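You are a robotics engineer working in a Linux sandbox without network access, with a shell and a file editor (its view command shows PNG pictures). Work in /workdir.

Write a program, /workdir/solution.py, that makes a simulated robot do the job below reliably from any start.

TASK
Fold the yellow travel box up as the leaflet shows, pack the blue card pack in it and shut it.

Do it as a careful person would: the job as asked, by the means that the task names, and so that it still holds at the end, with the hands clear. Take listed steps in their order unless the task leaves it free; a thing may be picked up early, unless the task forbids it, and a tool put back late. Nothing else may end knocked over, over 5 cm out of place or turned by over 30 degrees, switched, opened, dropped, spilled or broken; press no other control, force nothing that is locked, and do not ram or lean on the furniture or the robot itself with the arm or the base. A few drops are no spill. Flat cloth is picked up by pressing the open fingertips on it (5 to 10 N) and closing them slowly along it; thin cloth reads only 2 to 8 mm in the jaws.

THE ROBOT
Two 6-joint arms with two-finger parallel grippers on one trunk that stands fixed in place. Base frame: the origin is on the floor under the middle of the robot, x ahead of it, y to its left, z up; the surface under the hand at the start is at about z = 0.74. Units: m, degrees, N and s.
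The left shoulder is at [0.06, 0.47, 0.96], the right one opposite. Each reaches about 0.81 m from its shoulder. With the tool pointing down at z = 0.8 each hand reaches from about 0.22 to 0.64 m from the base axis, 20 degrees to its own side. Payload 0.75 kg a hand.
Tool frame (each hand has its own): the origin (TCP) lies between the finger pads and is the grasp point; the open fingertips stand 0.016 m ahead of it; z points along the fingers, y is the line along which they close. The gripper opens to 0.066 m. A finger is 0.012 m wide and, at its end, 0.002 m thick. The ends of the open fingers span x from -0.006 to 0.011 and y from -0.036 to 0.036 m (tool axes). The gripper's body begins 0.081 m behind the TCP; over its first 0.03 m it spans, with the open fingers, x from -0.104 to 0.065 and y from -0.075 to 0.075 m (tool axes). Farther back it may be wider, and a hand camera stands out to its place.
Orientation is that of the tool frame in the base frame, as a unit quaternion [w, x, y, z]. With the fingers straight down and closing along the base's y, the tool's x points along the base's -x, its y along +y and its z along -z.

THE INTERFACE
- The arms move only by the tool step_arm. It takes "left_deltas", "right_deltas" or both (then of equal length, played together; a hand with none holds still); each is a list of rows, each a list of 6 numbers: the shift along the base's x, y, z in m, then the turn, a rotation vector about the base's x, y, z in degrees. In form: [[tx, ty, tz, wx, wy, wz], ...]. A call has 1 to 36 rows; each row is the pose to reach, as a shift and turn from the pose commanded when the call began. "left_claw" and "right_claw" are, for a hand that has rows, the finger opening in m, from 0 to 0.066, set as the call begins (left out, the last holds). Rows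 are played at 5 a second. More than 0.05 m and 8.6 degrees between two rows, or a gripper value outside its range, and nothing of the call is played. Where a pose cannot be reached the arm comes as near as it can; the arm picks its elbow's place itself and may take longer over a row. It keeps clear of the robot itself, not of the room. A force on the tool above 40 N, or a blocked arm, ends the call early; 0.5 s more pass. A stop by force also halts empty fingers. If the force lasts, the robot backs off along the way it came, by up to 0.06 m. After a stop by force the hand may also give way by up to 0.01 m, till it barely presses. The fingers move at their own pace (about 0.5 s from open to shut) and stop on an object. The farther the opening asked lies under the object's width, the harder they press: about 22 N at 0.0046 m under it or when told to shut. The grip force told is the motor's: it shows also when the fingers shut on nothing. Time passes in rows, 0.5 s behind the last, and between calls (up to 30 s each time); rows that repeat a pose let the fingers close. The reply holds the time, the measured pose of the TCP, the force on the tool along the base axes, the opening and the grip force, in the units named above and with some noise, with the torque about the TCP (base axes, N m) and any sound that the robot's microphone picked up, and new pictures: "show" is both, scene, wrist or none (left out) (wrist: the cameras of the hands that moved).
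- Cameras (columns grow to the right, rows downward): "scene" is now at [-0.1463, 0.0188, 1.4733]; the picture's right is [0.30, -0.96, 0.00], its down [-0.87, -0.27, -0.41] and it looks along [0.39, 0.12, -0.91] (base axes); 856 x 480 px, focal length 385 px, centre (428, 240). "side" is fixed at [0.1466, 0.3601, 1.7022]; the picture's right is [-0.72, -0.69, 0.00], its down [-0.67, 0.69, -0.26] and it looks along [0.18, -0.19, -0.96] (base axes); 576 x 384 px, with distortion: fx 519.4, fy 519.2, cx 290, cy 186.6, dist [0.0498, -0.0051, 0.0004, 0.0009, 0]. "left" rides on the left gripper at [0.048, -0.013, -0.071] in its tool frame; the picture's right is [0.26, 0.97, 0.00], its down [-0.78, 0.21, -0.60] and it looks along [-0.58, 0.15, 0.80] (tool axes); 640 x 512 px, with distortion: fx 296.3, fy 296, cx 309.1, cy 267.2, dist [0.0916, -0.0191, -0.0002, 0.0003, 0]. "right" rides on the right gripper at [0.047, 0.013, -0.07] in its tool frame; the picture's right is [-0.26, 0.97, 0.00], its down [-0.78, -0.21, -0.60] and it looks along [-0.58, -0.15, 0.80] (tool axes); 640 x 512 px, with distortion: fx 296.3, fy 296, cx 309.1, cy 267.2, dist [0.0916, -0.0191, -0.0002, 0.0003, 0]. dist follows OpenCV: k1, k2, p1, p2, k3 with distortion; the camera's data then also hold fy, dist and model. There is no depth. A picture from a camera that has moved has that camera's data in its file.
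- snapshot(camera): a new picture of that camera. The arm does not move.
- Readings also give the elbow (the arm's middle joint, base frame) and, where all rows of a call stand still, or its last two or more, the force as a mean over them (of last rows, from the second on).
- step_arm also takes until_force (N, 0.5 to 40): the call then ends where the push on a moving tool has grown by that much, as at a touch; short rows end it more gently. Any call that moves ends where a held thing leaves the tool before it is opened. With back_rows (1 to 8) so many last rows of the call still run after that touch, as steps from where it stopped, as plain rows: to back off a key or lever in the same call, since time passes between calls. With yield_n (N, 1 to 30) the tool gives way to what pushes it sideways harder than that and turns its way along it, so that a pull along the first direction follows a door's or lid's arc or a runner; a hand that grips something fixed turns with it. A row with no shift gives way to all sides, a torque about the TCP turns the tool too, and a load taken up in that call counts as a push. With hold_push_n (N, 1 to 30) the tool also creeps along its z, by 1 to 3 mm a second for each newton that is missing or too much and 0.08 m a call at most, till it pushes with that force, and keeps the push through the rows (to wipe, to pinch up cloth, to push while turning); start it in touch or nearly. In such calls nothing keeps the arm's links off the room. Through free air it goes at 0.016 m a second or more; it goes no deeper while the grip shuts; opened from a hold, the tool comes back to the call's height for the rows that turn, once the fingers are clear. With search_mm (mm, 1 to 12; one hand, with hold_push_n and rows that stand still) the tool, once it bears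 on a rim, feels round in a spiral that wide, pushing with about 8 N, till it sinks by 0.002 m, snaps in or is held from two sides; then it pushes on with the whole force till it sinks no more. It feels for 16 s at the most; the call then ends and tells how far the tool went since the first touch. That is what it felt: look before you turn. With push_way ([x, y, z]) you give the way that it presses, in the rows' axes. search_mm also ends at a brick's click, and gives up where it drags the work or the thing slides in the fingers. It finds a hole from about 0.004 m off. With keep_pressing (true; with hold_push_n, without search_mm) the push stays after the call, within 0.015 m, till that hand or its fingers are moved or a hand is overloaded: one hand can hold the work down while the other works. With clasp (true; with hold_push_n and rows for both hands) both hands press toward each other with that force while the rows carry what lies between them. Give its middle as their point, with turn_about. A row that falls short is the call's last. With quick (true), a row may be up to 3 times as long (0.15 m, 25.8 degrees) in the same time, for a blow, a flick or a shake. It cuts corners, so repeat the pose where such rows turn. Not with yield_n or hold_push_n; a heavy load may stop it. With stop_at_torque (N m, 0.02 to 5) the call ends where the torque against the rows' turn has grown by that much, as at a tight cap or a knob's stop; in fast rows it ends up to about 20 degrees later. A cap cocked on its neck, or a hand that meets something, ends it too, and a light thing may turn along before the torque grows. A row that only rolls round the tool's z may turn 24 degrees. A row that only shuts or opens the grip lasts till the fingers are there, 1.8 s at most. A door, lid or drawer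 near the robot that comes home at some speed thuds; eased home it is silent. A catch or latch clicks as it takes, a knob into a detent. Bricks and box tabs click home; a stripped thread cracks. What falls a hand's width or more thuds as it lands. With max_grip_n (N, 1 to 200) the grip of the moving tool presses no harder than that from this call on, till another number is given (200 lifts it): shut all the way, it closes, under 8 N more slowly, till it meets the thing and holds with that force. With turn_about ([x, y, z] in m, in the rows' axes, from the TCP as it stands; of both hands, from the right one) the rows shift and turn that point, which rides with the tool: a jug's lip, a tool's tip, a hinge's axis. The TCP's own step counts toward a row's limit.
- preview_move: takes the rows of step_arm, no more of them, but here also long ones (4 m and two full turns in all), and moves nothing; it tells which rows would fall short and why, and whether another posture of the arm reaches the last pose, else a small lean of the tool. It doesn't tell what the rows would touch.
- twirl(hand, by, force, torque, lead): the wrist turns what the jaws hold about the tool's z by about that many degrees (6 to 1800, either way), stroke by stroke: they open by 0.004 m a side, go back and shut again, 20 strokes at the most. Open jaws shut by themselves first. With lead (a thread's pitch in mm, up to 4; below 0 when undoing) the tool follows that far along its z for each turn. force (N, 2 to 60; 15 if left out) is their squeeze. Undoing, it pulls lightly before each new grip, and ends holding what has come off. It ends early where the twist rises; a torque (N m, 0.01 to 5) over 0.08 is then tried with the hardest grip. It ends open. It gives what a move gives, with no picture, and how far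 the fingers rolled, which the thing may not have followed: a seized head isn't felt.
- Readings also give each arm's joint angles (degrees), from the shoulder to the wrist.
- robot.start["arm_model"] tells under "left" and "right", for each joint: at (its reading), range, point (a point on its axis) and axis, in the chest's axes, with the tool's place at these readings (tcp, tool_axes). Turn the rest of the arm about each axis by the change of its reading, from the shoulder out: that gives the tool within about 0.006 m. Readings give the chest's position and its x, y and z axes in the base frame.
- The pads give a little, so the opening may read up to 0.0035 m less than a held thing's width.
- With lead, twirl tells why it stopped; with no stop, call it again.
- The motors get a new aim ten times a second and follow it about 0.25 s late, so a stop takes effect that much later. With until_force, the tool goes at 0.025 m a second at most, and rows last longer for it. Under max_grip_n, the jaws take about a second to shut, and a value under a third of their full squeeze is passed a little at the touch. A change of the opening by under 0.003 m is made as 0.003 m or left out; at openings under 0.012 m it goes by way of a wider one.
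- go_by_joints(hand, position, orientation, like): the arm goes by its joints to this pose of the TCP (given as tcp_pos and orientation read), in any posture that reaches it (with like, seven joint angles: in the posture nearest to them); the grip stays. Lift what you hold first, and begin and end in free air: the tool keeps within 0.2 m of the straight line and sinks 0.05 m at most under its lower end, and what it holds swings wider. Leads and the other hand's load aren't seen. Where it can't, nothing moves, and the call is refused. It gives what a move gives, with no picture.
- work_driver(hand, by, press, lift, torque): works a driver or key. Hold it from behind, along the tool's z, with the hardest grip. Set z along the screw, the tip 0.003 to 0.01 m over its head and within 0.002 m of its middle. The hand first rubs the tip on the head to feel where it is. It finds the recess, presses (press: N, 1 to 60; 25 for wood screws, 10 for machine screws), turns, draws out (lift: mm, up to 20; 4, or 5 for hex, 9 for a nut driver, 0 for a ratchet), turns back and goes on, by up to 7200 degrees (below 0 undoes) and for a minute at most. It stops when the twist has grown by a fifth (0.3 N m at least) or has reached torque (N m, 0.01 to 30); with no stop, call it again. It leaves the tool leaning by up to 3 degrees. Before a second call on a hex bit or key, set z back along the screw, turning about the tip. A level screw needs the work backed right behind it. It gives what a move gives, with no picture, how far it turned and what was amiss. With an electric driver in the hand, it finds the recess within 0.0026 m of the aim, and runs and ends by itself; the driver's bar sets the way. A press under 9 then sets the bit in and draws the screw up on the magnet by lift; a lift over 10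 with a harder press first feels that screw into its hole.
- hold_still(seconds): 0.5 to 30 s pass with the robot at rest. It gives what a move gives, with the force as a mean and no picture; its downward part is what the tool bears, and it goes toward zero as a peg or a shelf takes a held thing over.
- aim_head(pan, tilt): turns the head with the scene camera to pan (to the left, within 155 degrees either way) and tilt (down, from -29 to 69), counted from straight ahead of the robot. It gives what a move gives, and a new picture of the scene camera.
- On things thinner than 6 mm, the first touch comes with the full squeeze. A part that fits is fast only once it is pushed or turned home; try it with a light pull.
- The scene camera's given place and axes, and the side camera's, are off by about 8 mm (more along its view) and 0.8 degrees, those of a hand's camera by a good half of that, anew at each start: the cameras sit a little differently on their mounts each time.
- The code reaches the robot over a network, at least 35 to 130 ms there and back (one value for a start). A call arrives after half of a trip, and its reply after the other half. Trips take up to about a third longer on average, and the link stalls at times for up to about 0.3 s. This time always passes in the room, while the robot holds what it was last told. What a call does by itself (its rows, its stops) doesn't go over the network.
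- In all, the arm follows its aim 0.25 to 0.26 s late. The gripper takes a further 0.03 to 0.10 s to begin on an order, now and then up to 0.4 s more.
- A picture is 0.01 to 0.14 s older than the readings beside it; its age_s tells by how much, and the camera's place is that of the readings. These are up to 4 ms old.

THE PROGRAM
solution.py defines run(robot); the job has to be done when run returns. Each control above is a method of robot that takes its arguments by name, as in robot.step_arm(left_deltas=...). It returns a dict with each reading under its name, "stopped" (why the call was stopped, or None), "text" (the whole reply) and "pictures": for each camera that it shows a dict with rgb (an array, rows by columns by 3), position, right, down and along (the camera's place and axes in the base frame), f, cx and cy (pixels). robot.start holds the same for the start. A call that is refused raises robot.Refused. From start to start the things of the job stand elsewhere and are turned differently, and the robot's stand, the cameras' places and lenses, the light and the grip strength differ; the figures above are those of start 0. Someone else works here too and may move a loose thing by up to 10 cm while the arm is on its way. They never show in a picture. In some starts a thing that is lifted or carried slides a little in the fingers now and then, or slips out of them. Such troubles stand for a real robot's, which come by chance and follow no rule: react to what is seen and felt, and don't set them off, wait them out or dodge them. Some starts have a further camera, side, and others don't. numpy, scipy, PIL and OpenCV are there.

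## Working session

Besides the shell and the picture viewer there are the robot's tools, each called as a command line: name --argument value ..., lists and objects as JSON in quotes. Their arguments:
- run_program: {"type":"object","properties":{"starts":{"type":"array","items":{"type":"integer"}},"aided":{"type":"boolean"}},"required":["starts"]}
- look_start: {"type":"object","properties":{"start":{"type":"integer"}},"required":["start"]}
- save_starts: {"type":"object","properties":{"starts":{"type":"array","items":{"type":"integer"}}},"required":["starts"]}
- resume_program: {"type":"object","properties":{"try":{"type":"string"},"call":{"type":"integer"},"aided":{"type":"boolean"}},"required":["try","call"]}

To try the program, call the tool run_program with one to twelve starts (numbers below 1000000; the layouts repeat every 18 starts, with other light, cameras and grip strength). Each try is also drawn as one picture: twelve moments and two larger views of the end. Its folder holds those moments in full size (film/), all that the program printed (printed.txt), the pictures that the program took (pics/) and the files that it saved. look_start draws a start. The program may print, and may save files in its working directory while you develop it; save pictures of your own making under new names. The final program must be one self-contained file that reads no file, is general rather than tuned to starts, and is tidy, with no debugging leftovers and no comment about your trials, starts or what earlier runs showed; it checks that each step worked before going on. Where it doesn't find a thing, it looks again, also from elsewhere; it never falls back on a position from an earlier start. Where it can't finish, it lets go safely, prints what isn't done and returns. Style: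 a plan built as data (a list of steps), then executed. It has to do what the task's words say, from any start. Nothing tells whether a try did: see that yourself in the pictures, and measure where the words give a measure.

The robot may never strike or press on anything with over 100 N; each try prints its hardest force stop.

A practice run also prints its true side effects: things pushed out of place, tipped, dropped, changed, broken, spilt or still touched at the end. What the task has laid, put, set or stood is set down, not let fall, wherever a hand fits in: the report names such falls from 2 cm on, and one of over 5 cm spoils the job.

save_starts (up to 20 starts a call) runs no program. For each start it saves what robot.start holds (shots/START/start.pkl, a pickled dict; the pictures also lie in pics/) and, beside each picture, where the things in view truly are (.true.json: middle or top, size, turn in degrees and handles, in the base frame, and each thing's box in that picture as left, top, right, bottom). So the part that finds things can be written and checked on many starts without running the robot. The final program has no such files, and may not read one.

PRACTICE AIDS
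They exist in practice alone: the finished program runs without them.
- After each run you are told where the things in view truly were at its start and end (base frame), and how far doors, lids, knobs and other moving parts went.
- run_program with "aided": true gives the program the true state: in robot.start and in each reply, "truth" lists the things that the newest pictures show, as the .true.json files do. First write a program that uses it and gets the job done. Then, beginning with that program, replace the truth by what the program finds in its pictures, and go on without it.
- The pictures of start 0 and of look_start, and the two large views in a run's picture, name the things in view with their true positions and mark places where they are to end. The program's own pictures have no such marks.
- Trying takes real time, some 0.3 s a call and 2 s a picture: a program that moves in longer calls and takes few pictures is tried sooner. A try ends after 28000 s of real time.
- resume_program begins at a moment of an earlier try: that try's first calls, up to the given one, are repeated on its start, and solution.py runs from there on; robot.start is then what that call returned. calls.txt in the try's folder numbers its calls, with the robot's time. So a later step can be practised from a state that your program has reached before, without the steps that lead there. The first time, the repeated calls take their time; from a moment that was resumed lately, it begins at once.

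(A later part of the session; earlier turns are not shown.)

```bash
cd /workdir; cat src/38_room.py src/40_motion.py; cat dev/dry.py dev/upto.py dev/go.sh dev/full.py
```

```text
# ---------------------------------------------------------------- keeping clear
# Bodies are clouds of points on their surfaces.

SPACING = 9 * MM
AMPLE = 25 * MM


def surface(corners, spacing=SPACING):
    """Points all over a convex body."""
    points = []
    for a, b, c in corners[ConvexHull(corners).simplices]:
        count = int(np.linalg.norm([b - a, c - a, c - b], axis=1).max() / (0.7 * spacing)) + 1
        i, j = np.triu_indices(count + 1)
        points.append(a + (np.outer(j - i, b - a) + np.outer(i, c - a)) / count)
    points = np.vstack(points)
    return np.vstack([corners, points[np.unique(np.round(points / spacing), axis=0, return_index=True)[1]]])


@lru_cache
def gripper_cloud(width, tips=True):
    cloud = np.vstack([surface(part) for part in gripper_parts(width)])
    return cloud if tips else cloud[cloud[:, 2] < -25 * MM]


def arm_cloud(kinematics, q, width, tips=True):
    """The hand and the forearm."""
    tool, axes, points = kinematics.forward(q)
    along = unit(points[4] - points[3])
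    ring = np.array([turn(k * 30 * DEG * along) @ axes[4] for k in range(12)]) * 36 * MM
    forearm = points[4] + np.arange(-0.25, 0.04, 0.014)[:, None, None] * along + ring
    return np.vstack([tool(gripper_cloud(round(width, 2), tips)), forearm.reshape(-1, 3)])


PANEL_CLOUDS = {name: surface(np.vstack([np.c_[panel.outline, np.full(len(panel.outline), height)]
                                         for height in (-CARD / 2, CARD / 2)]), 5 * MM) for name, panel in PANELS.items()}
CLOSED_FINGERS = np.vstack([surface(part, 3 * MM) for part in gripper_parts(0)[0:4:2]])
ROBOT_PLATE = surface(block((130, 182), (-450, 450), (802, 840)))


def box_cloud(frame, angles, but=()):
    """Those parts of the box that stand off the table."""
    cloud = np.vstack([pose(PANEL_CLOUDS[name]) for name, pose in fold(frame, angles).items() if name not in but])
    return cloud[cloud[:, 2] > frame.p[2] + 8 * MM]


class Room:
    """Things to keep clear of, the table included. The other arm gets a wider berth."""

    def __init__(self, *clouds, arm=()):
        self.trees = [(cKDTree(np.vstack(each)), berth) for each, berth in ((clouds, 0), (arm, 7 * MM)) if len(each)]

    def clearance(self, cloud):
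        return min(AMPLE, cloud[:, 2].min() - TABLE_Z + 5 * MM,
                   *(tree.query(cloud, distance_upper_bound=AMPLE + berth)[0].min() - berth for tree, berth in self.trees))


# ---------------------------------------------------------------- moving

POINT_DOWN = np.diag([-1.0, 1, -1])


class Arm:
    """Keeps one arm's commanded joints, and leads them by their friction and sag."""
    FRICTION = np.array([0.3, 0.18, 0.25, 0.17, 0.15, 0.3]) * DEG
    FRICTION_PER_NM = np.array([0, 0.08, 0.06, 0, 0, 0]) * DEG
    SAG_PER_NM = np.array([0, 0.176, 0.155, 0.75, 0.5, 0]) * DEG
    GIVE_PER_NM = np.array([0.72, 0.22, 0.26, 1.1, 1.1, 0]) * DEG

    def __init__(self, start, hand):
        self.hand, self.kinematics = hand, Kinematics(start, hand)
        self.read(start)
        self.rest()
        self.halted()

    def read(self, reply):
        w, *xyz = reply[self.hand + "_orientation"]
        pose = Pose(reply[self.hand + "_tcp_pos"], Rotation.from_quat([*xyz, w]).as_matrix())
        rough = np.array(reply[self.hand + "_joint angles"])[Kinematics.JOINTS] * DEG
        self.joints = self.kinematics.solve(pose, rough)[0]
        self.width = reply[self.hand + "_grip_width"]
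        self.force = np.array(reply[self.hand + "_contact_force"])

    def rest(self):
        """Takes the measured joints as the aim."""
        self.aim, self.lead, self.strain, self.push = self.joints, np.zeros(6), np.zeros(6), np.zeros(3)

    def halted(self):
        """The robot has stopped the arm and holds it where it is, so its commanded pose is known only roughly."""
        self.command = self.kinematics.pose(self.joints - self.SAG_PER_NM * self.kinematics.gravity(self.joints))
        self.adrift = True

    def lacking(self):
        """The further push that would take the fingertips to where they were sent."""
        tool, axes, points = self.kinematics.forward(self.aim)
        levers = np.cross(axes, tool(TIP_Z * Z) - points)
        miss = tool(TIP_Z * Z) - self.kinematics.pose(self.joints)(TIP_Z * Z)
        return np.linalg.solve(levers.T @ (levers * self.GIVE_PER_NM[:, None]), miss)

    def commands(self, path):
        """The poses to command so that the joints pass through the given angles, pushing with the given forces."""
        poses = []
        for q, push in path:
            tool, axes, points = self.kinematics.forward(q)
            torque, weight = np.cross(axes, tool(TIP_Z * Z) - points) @ push, self.kinematics.gravity(q)
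            strain = self.GIVE_PER_NM * torque
            self.lead = np.clip(self.lead + (q + strain - self.aim - self.strain) / (0.15 * DEG), -1, 1)
            self.aim, self.strain, self.push = q, strain, push
            friction = self.FRICTION + self.FRICTION_PER_NM * np.abs(weight - torque)
            poses.append(self.kinematics.pose(q + strain - self.SAG_PER_NM * weight + friction * self.lead))
        return poses


def row_marks(spans):
    """For legs that take so many seconds: each row's leg, and how far along it the row lies."""
    times = np.r_[0, np.cumsum(np.maximum(spans, 1e-3))]
    marks = np.interp(np.linspace(0, times[-1], int(np.ceil(5 * times[-1])) + 1)[1:], times, range(len(times)))
    legs = np.minimum(marks.astype(int), len(spans) - 1)
    return list(zip(legs, marks - legs))


class Rig:
    """The robot, moved in true places of the base frame."""

    def __init__(self, robot):
        self.robot, self.carrying, self.clicks = robot, False, 0
        self.arms = {hand: Arm(robot.start, hand) for hand in HANDS}
        self.belief = Belief({hand: arm.kinematics for hand, arm in self.arms.items()})

    def take(self, reply):
        for arm in self.arms.values():
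            arm.read(reply)
        self.reply = reply
        self.clicks += str(reply.get("heard")).count("click")

    def tool(self, hand):
        """Where the hand is."""
        return self.belief.tool(hand, self.arms[hand].joints)

    def aim(self, hand):
        """Where the hand was last sent."""
        return self.belief.tool(hand, self.arms[hand].aim)

    def view(self, camera, reply=None):
        reply = reply or self.robot.snapshot(camera=camera)
        return View(camera, reply["pictures"][camera], {hand: arm.joints for hand, arm in self.arms.items()},
                    {hand: arm.width for hand, arm in self.arms.items()})

    def jump(self, hand, pose, **options):
        """Goes by the joints to a pose as read, after which the commanded pose is known exactly."""
        arm = self.arms[hand]
        *xyz, w = Rotation.from_matrix(pose.R).as_quat()
        self.take(self.robot.go_by_joints(hand=hand, position=pose.p.tolist(), orientation=[float(v) for v in (w, *xyz)], **options))
        arm.rest()
        arm.command, arm.adrift = pose, False

    def joints(self, hand):
        """The true angles that the joints were last sent to."""
        return self.arms[hand].aim + self.belief.x[Belief.OFFSETS[hand]]

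    def move(self, paths, speed=0.1, spin=30, **options):
        """Takes each hand, in step, through its list of poses, each with the force to push there if any."""
        count = max(len(path) for path in paths.values())
        legs, pushes = {}, {}
        for hand, path in paths.items():
            stops = [(self.aim(hand), self.arms[hand].push), *path, *[path[-1]] * (count - len(path))]
            legs[hand] = [stop[0] if isinstance(stop, tuple) else stop for stop in stops]
            pushes[hand] = np.array([stop[1] if isinstance(stop, tuple) else np.zeros(3) for stop in stops], float)
        spans = [[max(*(legs[hand][k].gap(legs[hand][k + 1]) / np.array([speed, spin * DEG])),
                      np.linalg.norm(pushes[hand][k + 1] - pushes[hand][k]) / 12) for k in range(count)]
                 for hand in paths]
        rows = {hand: [] for hand in paths}
        for hand, leg in legs.items():
            q = self.joints(hand)
            for k, share in row_marks(np.max(spans, 0)):
                q, miss = self.arms[hand].kinematics.solve(leg[k].toward(leg[k + 1], share), q)
                if miss > 4 * MM:
                    raise Failed(f"the {hand} hand cannot reach {leg[k + 1].p.round(3)}")
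                rows[hand].append((q, pushes[hand][k] + share * (pushes[hand][k + 1] - pushes[hand][k])))
        self.follow(rows, **options)

    def swing(self, hand, route, **options):
        """Takes a free hand through closely spaced joint angles."""
        poses = [self.arms[hand].kinematics.pose(q) for q in route]
        spans = [max(*(a.gap(b) / np.array([0.18, 36 * DEG])), np.abs(step).max() / (45 * DEG))
                 for a, b, step in zip(poses, poses[1:], np.diff(route, axis=0))]
        rows = [(route[k] + share * (route[k + 1] - route[k]), np.zeros(3)) for k, share in row_marks(spans)]
        self.follow({hand: rows}, **options)

    def follow(self, rows, grip=None, pause=0, **options):
        """Plays rows of joint angles and pushes. Where only a flap has slipped from the fingers, it goes on."""
        commands = {}
        for hand, path in rows.items():
            path = [(q - self.belief.x[Belief.OFFSETS[hand]], push) for q, push in path + path[-1:] * pause]
            commands[hand] = self.arms[hand].commands(path)
        options |= {hand + "_claw": float(width) for hand, width in (grip or {}).items()}
        while any(commands.values()):
            commands = in_short_rows({hand: [self.arms[hand].command] + poses for hand, poses in commands.items()})
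            left, before = len(next(iter(commands.values()))), {hand: arm.command for hand, arm in self.arms.items()}
            call = {name: value for name, value in options.items() if name != "show" or left <= 36}
            for hand, poses in commands.items():
                call[hand + "_deltas"] = [[*(pose.p - before[hand].p).tolist(), *(rotvec(pose.R @ before[hand].R.T) / DEG).tolist()]
                                          for pose in poses[:36]]
                self.arms[hand].command = poses[:36][-1]
            self.take(self.robot.step_arm(**call))
            trouble, done = self.reply["stopped"] or next((key for key in self.reply if "out of reach" in key), None), 36
            if trouble:
                for arm in self.arms.values():
                    arm.halted()
                if self.carrying or "left the tool" not in trouble:
                    self.give_up_moving()
                    raise Failed(f"a move was cut short: {trouble}")
                done = max(0, int(re.search(r"\d+", trouble).group()) - 2)
                commands = {hand: commands.get(hand, [before[hand]] * left) for hand in HANDS}
            commands = {hand: poses[done:] for hand, poses in commands.items()}

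    def give_up_moving(self):
        for arm in self.arms.values():
            arm.rest()


def in_short_rows(commands):
    """Each hand's poses after its first, with more put between those that lie too far apart for one row."""
    steps = np.array([[a.gap(b) for a, b in zip(poses, poses[1:])] for poses in commands.values()])
    parts = (steps / [0.048, 8.3 * DEG]).max(axis=(0, 2)).astype(int) + 1
    return {hand: [a.toward(b, (k + 1) / count) for a, b, count in zip(poses, poses[1:], parts) for k in range(count)]
            for hand, poses in commands.items()}


def hand_at(point, R, finger=0, width=0):
    """The tool's pose that puts a fingertip (finger +1 or -1; 0: between both) at a point."""
    return Pose(np.asarray(point) - R @ [TIP_X, finger * width / 2, TIP_Z], R)


def pointing(along, closing):
    """The tool's axes for fingers that point one way and close along another."""
    along = unit(along)
    across = unit(np.cross(closing, along))
    return np.array([across, np.cross(along, across), along]).T


def attitude(heading, lean=0, toward=0):
    """Fingers down, turned by `heading`; then the wrist leans by `lean` toward the bearing `toward` (degrees)."""
    return turn(lean * DEG * np.array([-np.sin(toward * DEG), np.cos(toward * DEG), 0])) @ turn(heading * DEG * Z) @ POINT_DOWN


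def raised(pose, height):
    return Pose(pose.p + height * Z, pose.R)


def drawn_back(pose, length):
    return Pose(pose.p - length * pose.R[:, 2], pose.R)


def other(hand):
    return HANDS[1 - HANDS.index(hand)]
"""dry run: python3 dev/dry.py devfile layouts..."""
import sys,json;sys.path.insert(0,'/workdir/dev')
from core import *
import core
class DryRobot:
    dry=1;n=0;truth={};rows=0;Refused=ZeroDivisionError
    def hold_still(s,seconds): s.rows+=5*seconds;return {}
class Dry(Dev):
    def follow(s,rows,grip=None,pause=0,**o):
        for h,w in (grip or {}).items(): s.arms[h].width=w
        n=len(next(iter(rows.values())));s.robot.rows+=n+pause+3;s.robot.n+=1;worst=1
        for k in range(n):
            for h,p in rows.items():
                a=s.arms[h];old=a.kinematics.pose(a.aim);a.aim=a.joints=p[k][0]-s.belief.x[Belief.OFFSETS[h]];a.push=p[k][1];g=old.gap(a.kinematics.pose(a.aim))
                if g[0]>.046 or g[1]>10*DEG: print('   BIG ROW',g)
                if a.aim[4]<8*DEG: s.warn(f'{h} wrist straight')
            if k%2==0 or k==n-1:
                for h in rows:
                    b=s.body(h);c=cKDTree(s.body(other(h))).query(b,distance_upper_bound=.03)[0].min()
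                    if c<.012: s.warn(f'hands {c*1e3:.0f}')
                    c=cKDTree(ROBOT_PLATE).query(b,distance_upper_bound=.03)[0].min()
                    if c<.012: s.warn(f'plate {h} {c*1e3:.0f}')
        s.reply={}
    warned=None
    def warn(s,t):
        k=(s.robot.n,t.split()[0])
        if k!=s.warned: print('   WARN call',s.robot.n,t)
        s.warned=k
    def jump(s,h,pose,**k): a=s.arms[h];a.joints=a.kinematics.posture(pose)[0];a.rest();a.adrift=False
    def take(s,r): pass
    def picture(s,c): return None
    def look(s,*a,**k): pass
    def fit_box(s,*a,**k): return True
    def measure(s,hand,crease,expected): s.belief.expect(crease,{'front':88,'back':min(expected,89)}.get(crease,expected) if expected>70 else expected,1)
    def truths(s): pass
    def locate_pack(s,c):
        p=s.aim('right').p
        if np.linalg.norm(p[:2]-PACK_SPOT)<.02: s.pack=Pose([*PACK_SPOT,TABLE_Z],s.pack.R)
        if s.belief.angle('left top')[0]>80 and np.linalg.norm(p[:2]-s.belief.frame().p[:2])<.07: s.pack=s.belief.frame()
        return True
    def carry(s,h,*a): s.arms[h].width=.053;super().carry(h,*a)
    def seat_wall(s,h): super().seat_wall(h);s.clicks=2
    def recover(s,c): raise KeyError
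    def survey(s):
        for h in HANDS: s.jump(h,parking(h))
        s.belief.fit=lambda *a:None;s.calibrate_roughly()
def make(n):
    st=pickle.load(open(f'/workdir/shots/{n}/start.pkl','rb'));r=DryRobot();r.start=st;g=r.rig=Dry(r);b=g.belief
    d=json.load(open(f'/workdir/shots/{n}/pics/000_scene.true.json'));d=d if isinstance(d,list) else d['things'];T={t['name']:t for t in d}
    t=T['yellow travel box'];b.place(*t['centre'][:2],(t['yaw']+90)*DEG,.001,.01);t=T['blue card pack'];g.pack=Pose([*t['centre'][:2],TABLE_Z],turn((t['yaw']+90)*DEG*Z))
    g.leaflet=FL(b,Rig.view(g,'scene',st));g.reply={}
    return r
FL=find_leaflet
if __name__=='__main__':
    ns=dict(core.__dict__);exec(open(sys.argv[1]).read(),ns)
    for n in sys.argv[2:]:
        r=make(int(n));t=time.time();print('== layout',n)
        r.rig.verbose=bool(os.environ.get('V'))
        try: ns['run'](r)
        except (Failed,KeyError) as e:
            import traceback;print('   FAILED',e,[f.name for f in traceback.extract_tb(e.__traceback__)][1:])
        print('   calls',r.n,'robot time %.0f cpu %.0f'%(r.rows/5,time.time()-t))
import sys;sys.path.insert(0,'/workdir/dev')
from dry import *
def upto(n,k,fresh=False):
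    g=make(n).rig;fn=f'/tmp/dry_{n}_{k}.pkl'
    if fresh or not os.path.exists(fn):
        for step in PLAN[:k]: achieve(g,step)
        pickle.dump(pack_state(g),open(fn,'wb'))
    unpack_state(g,pickle.load(open(fn,'rb')));return g
#!/bin/bash
# go.sh [checkpoint|-] [stop step|None] [trace steps]
cd /workdir
F="None"; [ -n "$1" ] && [ "$1" != "-" ] && F="'$1'"
{ echo "FINE=${FINE:-0};FROM=$F;STOP=${2:-None};TRACE=[${3}]"; cat dev/full.py; } > dev/_go.py
python3 dev/build.py dev/_go.py
[ "$F" != "None" ] && python3 -c "import pickle;d=pickle.load(open('runs/$1','rb'));print('resume at call',d['n'])"
exit 0
def run(robot):
    g=begin(robot,FROM);dry=getattr(robot,'dry',0)==1
    first=int(re.search(r'ck_(\d+)',FROM).group(1)) if FROM else 0
    try:
        for k,step in list(enumerate(PLAN))[first:STOP]:
            g.ck('%02d'%k);n=g.robot.n;g.trace=k in TRACE
            if dry and g.verbose: print('#',k,step.name)
            if k in TRACE: step.tries=1
            try: achieve(g,step)
            finally:
                if not dry and g.robot.n>n: print(f'#{k} c{n} {step.name[:24]} x{g.attempt+1}:',g.errors())
        g.ck('%02d'%(k+1));g.trace=False
        if STOP is None: g.withdraw()
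    except Failed as e: print('GAVE UP',e)
    if not dry: g.robot.snapshot(camera='scene');print('END',ang(g))
```

```bash
cd /workdir; cat src/20_box.py; cat dev/core.py; grep -n "def gripper_parts" -A28 src/*.py
```

```text
# ---------------------------------------------------------------- the box
# Its frame: origin in the middle of the floor, u toward the lid, v to the left, w up. Outlines are in mm.

CARD = 1.6 * MM


@dataclass
class Panel:
    parent: str
    pivot: np.ndarray
    axis: np.ndarray
    outline: np.ndarray

    def middle(self):
        return np.array([*self.outline.mean(0), 0])


def make_panels():
    def mirrored(half):
        return half + [(u, -v) for u, v in half[::-1]]

    def panel(parent, pivot, axis, outline):
        return Panel(parent, np.array([*pivot, 0]) * MM, axis, np.array(outline, float) * MM)

    ear = [(57.5, 88.4), (57.5, 135.5), (61, 139), (86.5, 139), (100, 114), (101.5, 88.4)]
    inner = [(53.3, 142.6), (50.6, 188), (41, 188), (39.5, 190), (20.5, 190), (19, 188)]
    panels = {
        "floor": panel(None, (0, 0), Z, mirrored([(-56, 90.6), (56, 90.6)])),
        "front": panel("floor", (-56, 0), Y, mirrored(
            [(-92, 1.5), (-93.5, 5.5), (-97.5, 9.5), (-103, 11), (-103, 88.4), (-56, 88.4)])),
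        "back": panel("floor", (56, 0), -Y, mirrored([(56, 88.4), (103, 88.4), (103, 82.8)])),
        "lid": panel("back", (103, 0), -Y, mirrored([(103, 82.8), (212.7, 82.8), (212.7, 77)])),
        "tuck": panel("lid", (212.7, 0), -Y, mirrored([(212.7, 77), (235, 77), (245, 74), (252, 67), (254.7, 57)])),
    }
    for hand, sign in SIDE.items():
        for name, parent, hinge, outline in [
            ("front ear", "front", 88.4, [(-u, v) for u, v in ear]),
            ("back ear", "back", 88.4, ear),
            ("outer", "floor", 90.6, [(-55.8, 90.6), (-55.8, 137.8), (55.8, 137.8), (55.8, 90.6)]),
            ("top", hand + " outer", 137.8, [(-53.5, 137.8), (-53.5, 142.6), (53.5, 142.6), (53.5, 137.8)]),
            ("inner", hand + " top", 142.6, inner + [(-u, v) for u, v in inner[::-1]]),
            ("wing", "lid", 82.8, [(104.5, 82.8), (107, 92), (115.5, 102), (130, 112.5), (155, 120.5),
                                   (196.5, 120.5), (209.5, 82.8)]),
        ]:
            panels[f"{hand} {name}"] = panel(parent, (0, sign * hinge), sign * X, [(u, sign * v) for u, v in outline])
    return panels


PANELS = make_panels()
NAMES = list(PANELS)
CREASES = NAMES[1:]
SLOTS = [np.array([(a * 18, b * 83), (a * 42, b * 83), (a * 42, b * 87), (a * 18, b * 87)]) * MM
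         for a in (1, -1) for b in (1, -1)]


def carried_by(name):
    """The creases that move a panel."""
    return [] if name == "floor" else [name] + carried_by(PANELS[name].parent)


@lru_cache
def moved_by(crease):
    """The panels that a crease moves."""
    return [name for name in CREASES if crease in carried_by(name)]


def fold(frame, angles):
    """Each panel's pose, for the box's frame and its creases' angles."""
    poses = {"floor": frame}
    for name in CREASES:
        panel = PANELS[name]
        poses[name] = poses[panel.parent] @ about(panel.pivot, panel.axis * angles.get(name, 0))
    return poses


class Blank:
    """The flat blank as a map of panels, and points along the panels' rims."""
    CELL = 0.25 * MM
    CORNER = np.array([-110, -200]) * MM

    def __init__(self):
        self.map = np.full((1600, 1500), -1, np.int32)
        loops = [(k, PANELS[name].outline) for k, name in enumerate(NAMES)] + [(-1, slot) for slot in SLOTS]
        for label, loop in loops:
            cv2.fillPoly(self.map, [np.int32(np.round((loop - self.CORNER) / self.CELL))], label)
        rims = []
        for label, loop in loops:
            for a, b in zip(loop, np.roll(loop, -1, 0)):
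                count = int(np.linalg.norm(b - a) / (3 * MM))
                normal = unit([b[1] - a[1], a[0] - b[0]])
                for share in (np.arange(count) + 0.5) / max(count, 1):
                    point = a + share * (b - a)
                    out = normal if self.label(point - 0.6 * MM * normal) == max(label, 0) else -normal
                    beyond = self.label(point + 0.6 * MM * out)
                    if beyond < max(label, 0):
                        rims.append((max(label, 0), beyond, *point, 0, *out, 0))
        rims = np.array(rims)
        self.panel, self.hinged = rims[:, 0].astype(int), rims[:, 1] >= 0
        self.point, self.normal = rims[:, 2:5], rims[:, 5:]

    def label(self, points):
        cells = np.nan_to_num((np.asarray(points)[..., :2] - self.CORNER) / self.CELL + 0.5)
        cells = np.clip(cells, 0, [1499, 1599]).astype(int)
        return self.map[cells[..., 1], cells[..., 0]]

    def cast(self, poses, origin, rays, panels=NAMES):
        """The first panel that each ray meets (-1 for none), and how far off."""
        label, reach = np.full(rays.shape[:-1], -1), np.full(rays.shape[:-1], np.inf)
        for name in panels:
            k = NAMES.index(name)
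            start, way = poses[name].inverse()(origin), rays @ poses[name].R
            length = -start[2] / np.where(np.abs(way[..., 2]) < 1e-9, 1e-9, way[..., 2])
            hit = (length > 0) & (length < reach) & (self.label(start + length[..., None] * way) == k)
            label[hit], reach[hit] = k, length[hit]
        return label, reach


BLANK = Blank()
"""Folds the yellow travel box as the leaflet shows, packs the blue card pack and shuts the lid."""
import re
from contextlib import suppress
from dataclasses import dataclass, field, replace
from functools import lru_cache
from itertools import product

import cv2
import numpy as np
from scipy.ndimage import map_coordinates
from scipy.optimize import minimize
from scipy.spatial import ConvexHull, cKDTree
from scipy.spatial.transform import Rotation

MM = 0.001
DEG = np.pi / 180
HANDS = ("left", "right")
SIDE = {"left": 1, "right": -1}
TABLE_Z = 0.74
X, Y, Z = np.eye(3)


class Failed(Exception):
    """A step could not be done."""


class NoRoom(Failed):
    """Nothing was moved, as no way was clear."""


# ---------------------------------------------------------------- geometry

def turn(vector):
    """Rotation matrix of a rotation vector (radians)."""
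    x, y, z = vector
    angle = np.sqrt(x * x + y * y + z * z)
    if angle < 1e-12:
        return np.eye(3)
    k = np.array([[0, -z, y], [z, 0, -x], [-y, x, 0]]) / angle
    return np.eye(3) + np.sin(angle) * k + (1 - np.cos(angle)) * k @ k


def rotvec(matrix):
    return Rotation.from_matrix(matrix).as_rotvec()


def unit(vector):
    vector = np.asarray(vector, float)
    return vector / np.linalg.norm(vector, axis=-1, keepdims=True)


def bearing(degrees):
    return np.array([np.cos(degrees * DEG), np.sin(degrees * DEG), 0])


class Pose:
    """A rigid transform; `a @ b` chains two of them and `a(points)` maps points."""

    def __init__(self, p=(0, 0, 0), R=np.eye(3)):
        self.p, self.R = np.array(p, float), np.array(R, float)

    def __matmul__(self, other):
        return Pose(self.R @ other.p + self.p, self.R @ other.R)

    def __call__(self, points):
        return np.asarray(points) @ self.R.T + self.p

    def inverse(self):
        return Pose(-self.R.T @ self.p, self.R.T)

    def toward(self, other, share):
        return Pose(self.p + share * (other.p - self.p), turn(share * rotvec(other.R @ self.R.T)) @ self.R)

    def gap(self, other):
        return np.linalg.norm(other.p - self.p), np.linalg.norm(rotvec(other.R @ self.R.T))


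def about(point, vector):
    """The turn by a rotation vector about a point."""
    R = turn(vector)
    return Pose(point - R @ point, R)


class Kinematics:
    """One arm's six joints, from the model that the robot gives."""
    JOINTS = [0, 1, 3, 4, 5, 6]

    def __init__(self, start, hand):
        model = start["arm_model"][hand]
        chest = Pose(start["chest position"], np.array(start["chest axes"]).T)
        self.zero = np.array(model["at"])[self.JOINTS] * DEG
        self.range = np.array(model["range"])[self.JOINTS] * DEG
        self.points = chest(np.array(model["point"])[self.JOINTS])
        self.axes = unit(np.array(model["axis"])[self.JOINTS] @ chest.R.T)
        self.tool = chest @ Pose(model["tcp"], turn(rotvec(np.array(model["tool_axes"]).T)))

    def forward(self, q):
        """The tool's pose, and each joint's axis and a point on it."""
        link, axes, points = Pose(), [], []
        for axis, point, angle in zip(self.axes, self.points, q - self.zero):
            axes.append(link.R @ axis)
            points.append(link(point))
            link = link @ about(point, axis * angle)
        return link @ self.tool, np.array(axes), np.array(points)

    def pose(self, q):
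        return self.forward(q)[0]

    def solve(self, goal, q):
        """The joint angles nearest to q that give the pose, and how far they miss it."""
        q = np.array(q, float)
        for _ in range(40):
            pose, axes, points = self.forward(q)
            miss = np.r_[goal.p - pose.p, 0.2 * rotvec(goal.R @ pose.R.T)]
            if np.abs(miss).max() < 1e-5:
                break
            J = np.vstack([np.cross(axes, pose.p - points).T, 0.2 * axes.T])
            step = np.linalg.solve(J.T @ J + 1e-5 * np.eye(6), J.T @ miss)
            q = np.clip(q + step * min(1, 0.3 / np.abs(step).max()), *self.range.T)
        return q, np.linalg.norm(miss)

    def posture(self, goal):
        """The joint angles for a pose with the elbow up and the wrist bent down, and how far they miss it."""
        q = np.array([0, 20, 80, 0, 80, 0]) * DEG
        ahead, wanted = (point - self.points[0] for point in (self.pose(q).p, goal(-WRIST * Z)))
        q[0] = np.arctan2(np.cross(ahead, wanted) @ self.axes[0], ahead[:2] @ wanted[:2])
        tool, axes, _ = self.forward(q)
        upright = Pose(goal(-WRIST * Z) + WRIST * tool.R[:, 2], tool.R)
        q = self.solve(upright, q)[0]
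        tool, axes, _ = self.forward(q)
        forearm, along = axes[3] * np.sign(axes[3] @ wanted), goal.R[:, 2]
        pitch_axis = np.cross(forearm, along) * np.sign(np.cross(forearm, tool.R[:, 2]) @ axes[4])
        q[3] += np.arctan2(np.cross(axes[4], pitch_axis) @ axes[3], axes[4] @ pitch_axis)
        q[4] = np.arccos(np.clip(forearm @ along, -1, 1))
        tool, axes, _ = self.forward(q)
        q[5] += np.arctan2(np.cross(tool.R[:, 0], goal.R[:, 0]) @ axes[5], tool.R[:, 0] @ goal.R[:, 0])
        return self.solve(goal, q)

    def ease(self, q):
        """How far the joints are from their limits, from a straight wrist and from a stretched elbow."""
        return min((self.range[:, 1] - q).min(), (q - self.range[:, 0]).min(), q[4] - 10 * DEG, q[2] - 20 * DEG)

    def gravity(self, q):
        """Roughly the torque of the arm's weight on each joint (N m)."""
        pose, axes, points = self.forward(q)
        masses = [(1, 0.8, (points[1] + points[2]) / 2), (2, 0.35, 0.7 * points[2] + 0.3 * points[4]),
                  (3, 0.4, 0.25 * points[2] + 0.75 * points[4]), (4, 0.1, points[4]),
                  (5, 0.65, pose([-0.015, 0, -0.1]))]
        torque = np.zeros(6)
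        for link, mass, place in masses:
            arms = np.cross(place - points[:link + 1], -9.81 * mass * Z)
            torque[:link + 1] += (axes[:link + 1] * arms).sum(1)
        return torque


# The gripper, in its tool frame.
TIP_Z = 16 * MM
TIP_X = 3.7 * MM
WRIST = 206 * MM
WIDE_OPEN = 0.066


def finger_corner(back, side, face, sign, width):
    """A corner of a finger's section `back` from its tip: side -1/+1 along x, face 0 inner, 1 outer."""
    x = -1.5 * MM - 0.34 * back if side < 0 else 8.9 * MM + 0.19 * back
    return np.array([x, sign * (width / 2 + (0.46 if face else 0.09) * back), TIP_Z - back])


def block(xs, ys, zs):
    return np.array([[x, y, z] for x in xs for y in ys for z in zs]) * MM


def gripper_parts(width):
    """Corners of the convex parts of a hand."""
    parts = []
    for sign in (1, -1):
        inner = sign * (width / 2 / MM + np.array([5, 26]))
        parts.append(np.array([finger_corner(back, side, face, sign, width)
                               for back in (0, 48 * MM) for side in (-1, 1) for face in (0, 1)]))
        parts.append(np.vstack([parts[-1][4:], block((-22, 33), inner, (-42, -52)), block((-20, 20), inner, (-70,))]))
    return parts + [block((-28, 25), (-75, 75), (-100, -70)), block((-35, 35), (-38, 38), (-200, -100)),
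                    block((-104, -28), (-24, 24), (-132, -86)), block((25, 66), (-26, 26), (-90, -64))]


# ---------------------------------------------------------------- the box
# Its frame: origin in the middle of the floor, u toward the lid, v to the left, w up. Outlines are in mm.

CARD = 1.6 * MM


@dataclass
class Panel:
    parent: str
    pivot: np.ndarray
    axis: np.ndarray
    outline: np.ndarray

    def middle(self):
        return np.array([*self.outline.mean(0), 0])


def make_panels():
    def mirrored(half):
        return half + [(u, -v) for u, v in half[::-1]]

    def panel(parent, pivot, axis, outline):
        return Panel(parent, np.array([*pivot, 0]) * MM, axis, np.array(outline, float) * MM)

    ear = [(57.5, 88.4), (57.5, 135.5), (61, 139), (86.5, 139), (100, 114), (101.5, 88.4)]
    inner = [(53.3, 142.6), (50.6, 188), (41, 188), (39.5, 190), (20.5, 190), (19, 188)]
    panels = {
        "floor": panel(None, (0, 0), Z, mirrored([(-56, 90.6), (56, 90.6)])),
        "front": panel("floor", (-56, 0), Y, mirrored(
            [(-92, 1.5), (-93.5, 5.5), (-97.5, 9.5), (-103, 11), (-103, 88.4), (-56, 88.4)])),
        "back": panel("floor", (56, 0), -Y, mirrored([(56, 88.4), (103, 88.4), (103, 82.8)])),
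        "lid": panel("back", (103, 0), -Y, mirrored([(103, 82.8), (212.7, 82.8), (212.7, 77)])),
        "tuck": panel("lid", (212.7, 0), -Y, mirrored([(212.7, 77), (235, 77), (245, 74), (252, 67), (254.7, 57)])),
    }
    for hand, sign in SIDE.items():
        for name, parent, hinge, outline in [
            ("front ear", "front", 88.4, [(-u, v) for u, v in ear]),
            ("back ear", "back", 88.4, ear),
            ("outer", "floor", 90.6, [(-55.8, 90.6), (-55.8, 137.8), (55.8, 137.8), (55.8, 90.6)]),
            ("top", hand + " outer", 137.8, [(-53.5, 137.8), (-53.5, 142.6), (53.5, 142.6), (53.5, 137.8)]),
            ("inner", hand + " top", 142.6, inner + [(-u, v) for u, v in inner[::-1]]),
            ("wing", "lid", 82.8, [(104.5, 82.8), (107, 92), (115.5, 102), (130, 112.5), (155, 120.5),
                                   (196.5, 120.5), (209.5, 82.8)]),
        ]:
            panels[f"{hand} {name}"] = panel(parent, (0, sign * hinge), sign * X, [(u, sign * v) for u, v in outline])
    return panels


PANELS = make_panels()
NAMES = list(PANELS)
CREASES = NAMES[1:]
SLOTS = [np.array([(a * 18, b * 83), (a * 42, b * 83), (a * 42, b * 87), (a * 18, b * 87)]) * MM
         for a in (1, -1) for b in (1, -1)]


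def carried_by(name):
    """The creases that move a panel."""
    return [] if name == "floor" else [name] + carried_by(PANELS[name].parent)


@lru_cache
def moved_by(crease):
    """The panels that a crease moves."""
    return [name for name in CREASES if crease in carried_by(name)]
< truncated lines 369-2071 >
        folder.withdraw()
    except (Failed, robot.Refused) as trouble:
        print(f"The hands could not be parked: {trouble}.")

# ---- development harness
import pickle,os,time,glob
np.set_printoptions(precision=2,suppress=True,linewidth=170)
def overlay(belief,view,gamma=.75):
    im=(255*(view.rgb/255.)**gamma).astype(np.uint8).copy();cam=belief.camera(view)[0];poses=belief.poses()
    P=np.array([poses[NAMES[k]](p) for k,p in zip(BLANK.panel,BLANK.point)]);px=view.project(cam,P)
    ok=view.inside(px)&(cam.inverse()(P)[:,2]>.02);lab,reach=BLANK.cast(poses,cam.p,unit(P-cam.p));ok&=reach>np.linalg.norm(P-cam.p,axis=1)-.004
    for q in px[ok]: im[int(q[1]+.5),int(q[0]+.5)]=(255,0,0)
    for q in getattr(view,'matched',[]):
        if view.inside(q): im[int(q[1]+.5),int(q[0]+.5)]=(0,0,255)
    return im
def sheet(ims,fn,cols=3):
    h=max(i.shape[0] for i in ims);w=max(i.shape[1] for i in ims);W=np.zeros((h*((len(ims)+cols-1)//cols),w*cols,3),np.uint8)
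    for k,i in enumerate(ims): W[k//cols*h:k//cols*h+i.shape[0],k%cols*w:k%cols*w+i.shape[1]]=i
    cv2.imwrite(fn,W[...,::-1])
LOG=[]
class Count:
    """counts calls like calls.txt does"""
    def __init__(s,robot,n=0): s._r=robot;s.n=n;s.start=robot.start;s.truth={}
    def __getattr__(s,k):
        if k in('dry','g'): return None
        if k=='Refused': return s._r.Refused
        f=getattr(s._r,k)
        def call(**kw):
            s.n+=1;r=f(**kw)
            if 'left_tcp_pos' in r and getattr(s,'g',None):
                [a.read(r) for a in s.g.arms.values()]
            for key,val in r.items():
                if key not in s.start and key not in('pictures','truth','stopped','text','taken') and 'mean' not in key and 'allow' not in key and 'heard' not in key and 'stop' not in key: print('  KEY',s.n,key,val)
            if r.get('pictures'): s.truth={t['name'].replace('yellow travel box ','').replace(' wall','').replace(' lid',''):t for t in r.get('truth',[])}
            if r.get('heard'): print('   c%d heard'%s.n,r['heard'])
            if r.get('stopped'): print('   c%d STOPPED'%s.n,r['stopped'][:110])
            return r
        return call
def ang(g,names=None):
    T=g.robot.truth;b=T.get('yellow travel box')
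    short=lambda n:''.join(w[0] for w in n.split()) if ' ' in n else n
    return (f"box {b['centre']} {b['yaw']+90:.0f} t{b['tilt']} " if b else '')+' '.join(f"{short(n)}={t['now']:.0f}" for n,t in sorted(T.items()) if 'now' in t and (abs(t['now'])>=.5 if names is None else n in names))
def checkpoint(g,name,extra=None):
    r=g.robot;g.robot=None;rep=g.reply;g.reply=None
    pickle.dump((r.n,{h:{k:(v if not isinstance(v,Pose) else (v.p,v.R)) for k,v in a.__dict__.items() if k!='kinematics'} for h,a in g.arms.items()},g.belief.x,g.belief.P,getattr(g,'start0',None) or {k:v for k,v in r.start.items() if k!='pictures'},extra),open(f'ck_{name}.pkl','wb'));g.robot=r;g.reply=rep
    print('CHECKPOINT',name,'call',r.n)
def restore(robot,path):
    n,arms,x,P,st,extra=pickle.load(open(path,'rb'))
    c=Count(robot,n);c.start=st;g=Rig(c);c.g=g;g.start0=st;g.belief.x,g.belief.P=x,P
    for h,d in arms.items():
        for k,v in d.items(): setattr(g.arms[h],k,Pose(*v) if isinstance(v,tuple) else v)
    g.reply=robot.start;g.extra=extra
    return g
SHOTS=[]
def shot(g,cam,tag='',crop=True):
    v=g.view(cam);im=(255*(v.rgb/255.)**.75).astype(np.uint8)
    if cam=='scene':
        c=v.project(v.stated,g.belief.frame()([0.03,0,.04])).astype(int);x0=np.clip(c[0]-100,0,im.shape[1]-200);y0=np.clip(c[1]-80,0,im.shape[0]-160)
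        im=cv2.resize(im[y0:y0+160,x0:x0+200],(480,384),interpolation=cv2.INTER_CUBIC)
    else: im=cv2.resize(im[::-1,::-1],(480,384),interpolation=cv2.INTER_AREA)
    im=im.copy();cv2.putText(im,f'{len(SHOTS)} {cam} {tag}',(5,16),0,.55,(255,255,255),1);SHOTS.append(im);sheet(SHOTS,'sheet.png',4)
    print(f'[{len(SHOTS)-1}] {tag}:',ang(g));return v
def tip(g,h,finger=0):
    return (g.belief.frame().inverse()@g.tool(h))([TIP_X,finger*g.arms[h].width/2,TIP_Z])*1e3
def B(g,p,R,finger=0,width=0): return g.belief.frame()@hand_at(np.array(p)*MM,R,finger,width)
def calib(robot):
    g=Rig(Count(robot));g.robot.g=g;b=g.belief
    for h in HANDS: g.jump(h,Pose([.33,.3*SIDE[h],1.0],attitude(-30*SIDE[h])))
    g.take(g.robot.aim_head(pan=5,tilt=55));v=g.view('scene',g.reply)
    sc,x,y,yaw=find_blank(b,v);b.place(x,y,yaw,20*MM,2*DEG);b.fit(v,b.box_edges)
    for h in HANDS:
        s=SIDE[h]
        for k,(p,R) in enumerate([((0,60*s,130),attitude(-20*s,10,120*s)),((-20,110*s,70),attitude(-90*s,30,100*s)),((30,120*s,60),attitude(0,35,90*s))]):
            g.move({h:[B(g,p,R)]},speed=.2,spin=40,show='wrist');v=g.view(h,g.reply)
            if k==0: b.fit(v,b.finger_edges)
            n=b.fit(v,b.box_edges)
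        g.move({h:[B(g,(0,220*s,120),attitude(-40*s,30,90*s))]},speed=.2,spin=40)
    return g
def F(g,f): return g.belief.frame().R@np.array(f,float)
def low(g,p,R,width=0,fingers=(1,-1)):
    "pose with the lowest tip corner at box point p (mm)"
    c=np.array([finger_corner(0,s,0,f,width) for s in(-1,1) for f in fingers])@R.T;k=c[c[:,2]<c[:,2].min()+1e-4].mean(0)
    return g.belief.frame()@Pose(np.array(p)*MM-k,R)
def lowtip(g,h):
    T=g.belief.frame().inverse()@g.tool(h);c=T(np.array([finger_corner(0,s,0,f,g.arms[h].width) for s in(-1,1) for f in (1,-1)]));return c[c[:,2]<c[:,2].min()+1e-3].mean(0)*1e3
def look(g,h,tag=''):
    b=g.belief;b.doubt(2*MM,1*DEG);v=shot(g,h,tag);n=b.fit(v,b.box_edges);return n
def zoom(g,h,finger,tag=''):
    v=g.view(h,g.reply if g.reply.get('pictures',{}).get(h) else None);b=g.belief
    c=v.project(b.camera(v)[0],g.tool(h)([TIP_X,finger*g.arms[h].width/2,TIP_Z])).astype(int);a=(255*(v.rgb/255.)**.6).astype(np.uint8)
    im=cv2.resize(cv2.getRectSubPix(a,(125,100),(float(c[0]),float(c[1])))[::-1,::-1],(300,240),interpolation=cv2.INTER_CUBIC).copy()
    cv2.putText(im,tag,(5,16),0,.55,(255,255,255),1);SHOTS.append(im);sheet(SHOTS,'sheet.png',5)
# ---- job harness
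VIEWS=[];TRACED={}
def pack_state(g):
    enc=lambda v:('POSE',v.p,v.R) if isinstance(v,Pose) else v
    return dict(n=g.robot.n,arms={h:{k:enc(v) for k,v in a.__dict__.items() if k!='kinematics'} for h,a in g.arms.items()},x=g.belief.x.copy(),P=g.belief.P.copy(),
      own={k:enc(v) for k,v in g.__dict__.items() if k not in('robot','arms','belief','reply','trace','verbose')},start={k:v for k,v in g.robot.start.items() if k not in('pictures','truth')})
def unpack_state(g,d):
    dec=lambda v:Pose(*v[1:]) if isinstance(v,tuple) and len(v)==3 and isinstance(v[0],str) and v[0]=='POSE' else v
    g.belief.x,g.belief.P=d['x'].copy(),d['P'].copy()
    for h,a in d['arms'].items():
        g.arms[h].adrift=False
        for k,v in a.items(): setattr(g.arms[h],k,dec(v))
    for k,v in d['own'].items(): setattr(g,k,dec(v))
class Dev(Folder):
    verbose=False;active='left';trace=False
    def move(s,paths,*a,**k):
        super().move(paths,*a,**k)
        if s.trace and not k.get('show') and getattr(s.robot,'dry',0)!=1:
            s.active=list(paths)[0];s.note(f'c{s.robot.n}',s.active)
    def follow(s,rows,**k):
        n=len(next(iter(rows.values())));step=globals().get('FINE',0)
        if not(s.trace and step and n>step*1.5 and any(np.any(r[-1][1]) for r in rows.values())): return super().follow(rows,**k)
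        cuts=np.linspace(0,n,round(n/step)+1).astype(int)
        for a,b in zip(cuts,cuts[1:]):
            super().follow({h:r[a:b] for h,r in rows.items()},**(k if b==n else {q:w for q,w in k.items() if q not in('show','pause')}))
            if b<n: s.note(f'c{s.robot.n}.',[h for h in rows if h!=s.holder][0])
    def measure(s,hand,crease,expected):
        n=s.robot.n;super().measure(hand,crease,expected)
        if getattr(s.robot,'dry',0)==1: return
        t=s.robot.truth.get(TRUE.get(crease,crease));a=s.belief.angle(crease)[0]
        print(f"   c{s.robot.n} {crease}: exp {expected:.0f} got {a:.0f} true {t['now'] if t else -99:.0f} (calls {s.robot.n-n} {s.lead[0]} lead {s.lead[2]:.0f})"+(' WRONG' if t and abs(a-t['now'])>7 else ''))
    def fit_box(s,view,*a):
        r=super().fit_box(view,*a)
        if not r or s.seen[1]<.55: print(f'   c{s.robot.n} fit {view.camera} {s.seen[0]} {s.seen[1]:.2f}','' if r else 'LOST')
        return r
    def locate_pack(s,cam):
        r=super().locate_pack(cam);t=s.robot.truth.get('blue card pack')
        if t and (not r or np.linalg.norm(s.pack.p[:2]-t['centre'][:2])>.02): print(f'   c{s.robot.n} pack',cam,r,(s.pack.p[:2]*1e3).round(),t['centre'])
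        return r
    def errors(s):
        T=s.robot.truth;b=T.get('yellow travel box');out=''
        if b: out='box %.0f %.0f %.0f'%(b['centre'][0]*1e3,b['centre'][1]*1e3,b['yaw']+90)+(' TILT %s'%b['tilt'] if b['tilt'] else '')
        for n in CREASES:
            t=T.get(TRUE.get(n,n));a=s.belief.angle(n)[0]
            if t and (abs(t['now'])>2 or abs(a)>3) and not(abs(t['now']-89.5)<2 and abs(a-90)<4): out+=' %s=%.0f'%(''.join(w[0] for w in n.split()) if ' ' in n else n,t['now'])+('(%.0f!)'%a if abs(a-t['now'])>4 else '')
        return out
    def view(s,camera,reply=None):
        reply=reply or s.robot.snapshot(camera=camera);v=super().view(camera,reply)
        if getattr(s.robot,'dry',0)!=1:
            os.makedirs('views',exist_ok=True);pickle.dump(dict(camera=camera,picture=reply['pictures'][camera],state=pack_state(s),truth=s.robot.truth),open(f'views/{s.robot.n:03d}_{camera}.pkl','wb'))
        return v
    def ck(s,name):
        if getattr(s.robot,'dry',0)==1: return
        pickle.dump(pack_state(s),open(f'ck_{name}.pkl','wb'));
    def choose(s,hand,*a,**k):
        r=super().choose(hand,*a,**k)
        if s.verbose:
            t=''
            if isinstance(r,Pose):
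                z=-r.R[:,2];t='tip %s lean %.0f to %.0f cube %.0f'%((r([TIP_X,0,TIP_Z])*1e3).round(),np.arccos(min(1,z[2]))/DEG,np.arctan2(z[1],z[0])/DEG,np.arctan2(r.R[1,0],r.R[0,0])/DEG)
            if isinstance(r,tuple) and isinstance(r[0],np.ndarray):
                z=-r[0][:,2];t='lean %.0f to %.0f cube %.0f %s'%(np.arccos(min(1,z[2]))/DEG,np.arctan2(z[1],z[0])/DEG,np.arctan2(r[0][1,0],r[0][0,0])/DEG,r[1])
            elif isinstance(r,tuple) and isinstance(r[0],Pose) and isinstance(r[1],list): t='along %s x %s'%(r[0].R[:,2],r[0].R[:,0])
            elif isinstance(r,tuple) and isinstance(r[0],Pose):
                r0=r[0];z=-r0.R[:,2];t='tip %s lean %.0f to %.0f cube %.0f %s'%((r0([TIP_X,0,TIP_Z])*1e3).round(),np.arccos(min(1,z[2]))/DEG,np.arctan2(z[1],z[0])/DEG,np.arctan2(r0.R[1,0],r0.R[0,0])/DEG,'stays'*r[1])
            elif isinstance(r,tuple) and isinstance(r[0],tuple): t=r[0]
            elif isinstance(r,tuple): t=[x for x in r if isinstance(x,(int,float))]
            print('  chose',hand,'clear %.0f cost %.1f ease %.0f'%(s.chosen[0]*1e3,s.chosen[1]*1e3,s.chosen[2]),t)
        return r
    def truths(s):
        "true angles into the belief"
        for n in CREASES:
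            t=s.robot.truth.get(TRUE.get(n,n))
            if t: s.belief.expect(n,t['now'],1.5)
    def note(s,tag,cam=None):
        if getattr(s.robot,'dry',0)==1: return
        h=cam if cam in HANDS else other(s.holder) if s.holder else s.active;v=s.view(cam or h);a=s.arms[h];f=s.belief.frame().R.T@a.force
        T=s.robot.truth;now={n:round(t['now']) for n,t in T.items() if 'now' in t};old=TRACED.copy();TRACED.update(now);b=T.get('yellow travel box')
        print(f'[{len(SHOTS)}] {tag} {h[0]}: tip',lowtip(s,h).round(),'f',f.round(),'w%.0f'%(a.width*1e3),('| hold %s %s'%(lowtip(s,s.holder).round(),(s.belief.frame().R.T@s.arms[s.holder].force).round()) if s.holder and s.holder!=h else ''),'box %.0f %.0f %.0f t%s'%(b['centre'][0]*1e3,b['centre'][1]*1e3,b['yaw']+90,b['tilt']) if b else '',' '.join('%s=%d'%(''.join(w[0] for w in n.split()) if ' ' in n else n,v) for n,v in sorted(now.items()) if old.get(n,0)!=v))
        im=(255*(v.rgb/255.)**.7).astype(np.uint8)
        if v.camera=='scene':
            c=v.project(v.stated,s.belief.frame()([0.02,0,.06])).astype(int);x0=np.clip(c[0]-100,0,im.shape[1]-200);y0=np.clip(c[1]-80,0,im.shape[0]-160);im=cv2.resize(im[y0:y0+160,x0:x0+200],(400,320),interpolation=cv2.INTER_CUBIC)
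        else: im=cv2.resize(im[::-1,::-1],(400,320),interpolation=cv2.INTER_AREA)
        im=im.copy();cv2.putText(im,f'{len(SHOTS)} {tag}',(5,16),0,.55,(255,255,255),1);SHOTS.append(im);sheet(SHOTS,'sheet.png',4)
TRUE={'tuck':'tuck flap'}
def begin(robot,path=None):
    if getattr(robot,'dry',0)==1:
        if path and os.environ.get('CK'): unpack_state(robot.rig,load_state(path))
        return robot.rig
    if path is None:
        g=Dev(Count(robot));g.robot.g=g;g.reply=robot.start;return g
    d=load_state(path);c=Count(robot,d['n']);c.start=d['start'];g=Dev(c);c.g=g;unpack_state(g,d);g.reply={};return g
def load_view(fn):
    d=pickle.load(open(fn,'rb'))
    class R: start=d['state']['start'];n=0;truth=d['truth'];dry=1
    g=Dev(R);unpack_state(g,d['state']);return g,g.view(d['camera'],{'pictures':{d['camera']:d['picture']}})
def tipzoom(fn,finger=1,half=30,scale=6):
    g,v=load_view(fn);h=v.camera;b=g.belief;cam=b.camera(v)[0];T=g.tool(h);w=g.arms[h].width
    c=v.project(cam,T([TIP_X,finger*w/2,TIP_Z]));a=(255*(v.rgb/255.)**.55).astype(np.uint8)
    im=cv2.resize(cv2.getRectSubPix(a,(2*half,2*half),(float(c[0]),float(c[1])))[::-1,::-1],None,fx=scale,fy=scale,interpolation=cv2.INTER_CUBIC).copy()
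    cv2.putText(im,os.path.basename(fn)[:3],(5,16),0,.55,(255,255,255),1);return im


def true_angle(g,n):
    if getattr(g.robot,'dry',0)==1: return g.belief.angle(n)[0]
    t=g.robot.truth.get(TRUE.get(n,n));return t['now'] if t else g.belief.angle(n)[0]
def until(g,n,least,f,tries=4):
    for k in range(tries):
        f()
        a=true_angle(g,n)
        if a>=least: return
        if getattr(g.robot,'dry',0)!=1: g.truths()
    raise Failed(n+' not up')
def sync(g):
    if getattr(g.robot,'dry',0)==1: return
    g.robot.snapshot(camera='scene');g.truths();print('   truth:',ang(g))
def load_state(path):
    d=pickle.load(open('/workdir/runs/'+path,'rb'));return d.get('state',d)
src/10_geometry.py:173:def gripper_parts(width):
src/10_geometry.py-174-    """Corners of the convex parts of a hand."""
src/10_geometry.py-175-    parts = []
src/10_geometry.py-176-    for sign in (1, -1):
src/10_geometry.py-177-        inner = sign * (width / 2 / MM + np.array([5, 26]))
src/10_geometry.py-178-        parts.append(np.array([finger_corner(back, side, face, sign, width)
src/10_geometry.py-179-                               for back in (0, 48 * MM) for side in (-1, 1) for face in (0, 1)]))
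src/10_geometry.py-180-        parts.append(np.vstack([parts[-1][4:], block((-22, 33), inner, (-42, -52)), block((-20, 20), inner, (-70,))]))
src/10_geometry.py-181-    return parts + [block((-28, 25), (-75, 75), (-100, -70)), block((-35, 35), (-38, 38), (-200, -100)),
src/10_geometry.py-182-                    block((-104, -28), (-24, 24), (-132, -86)), block((25, 66), (-26, 26), (-90, -64))]
```

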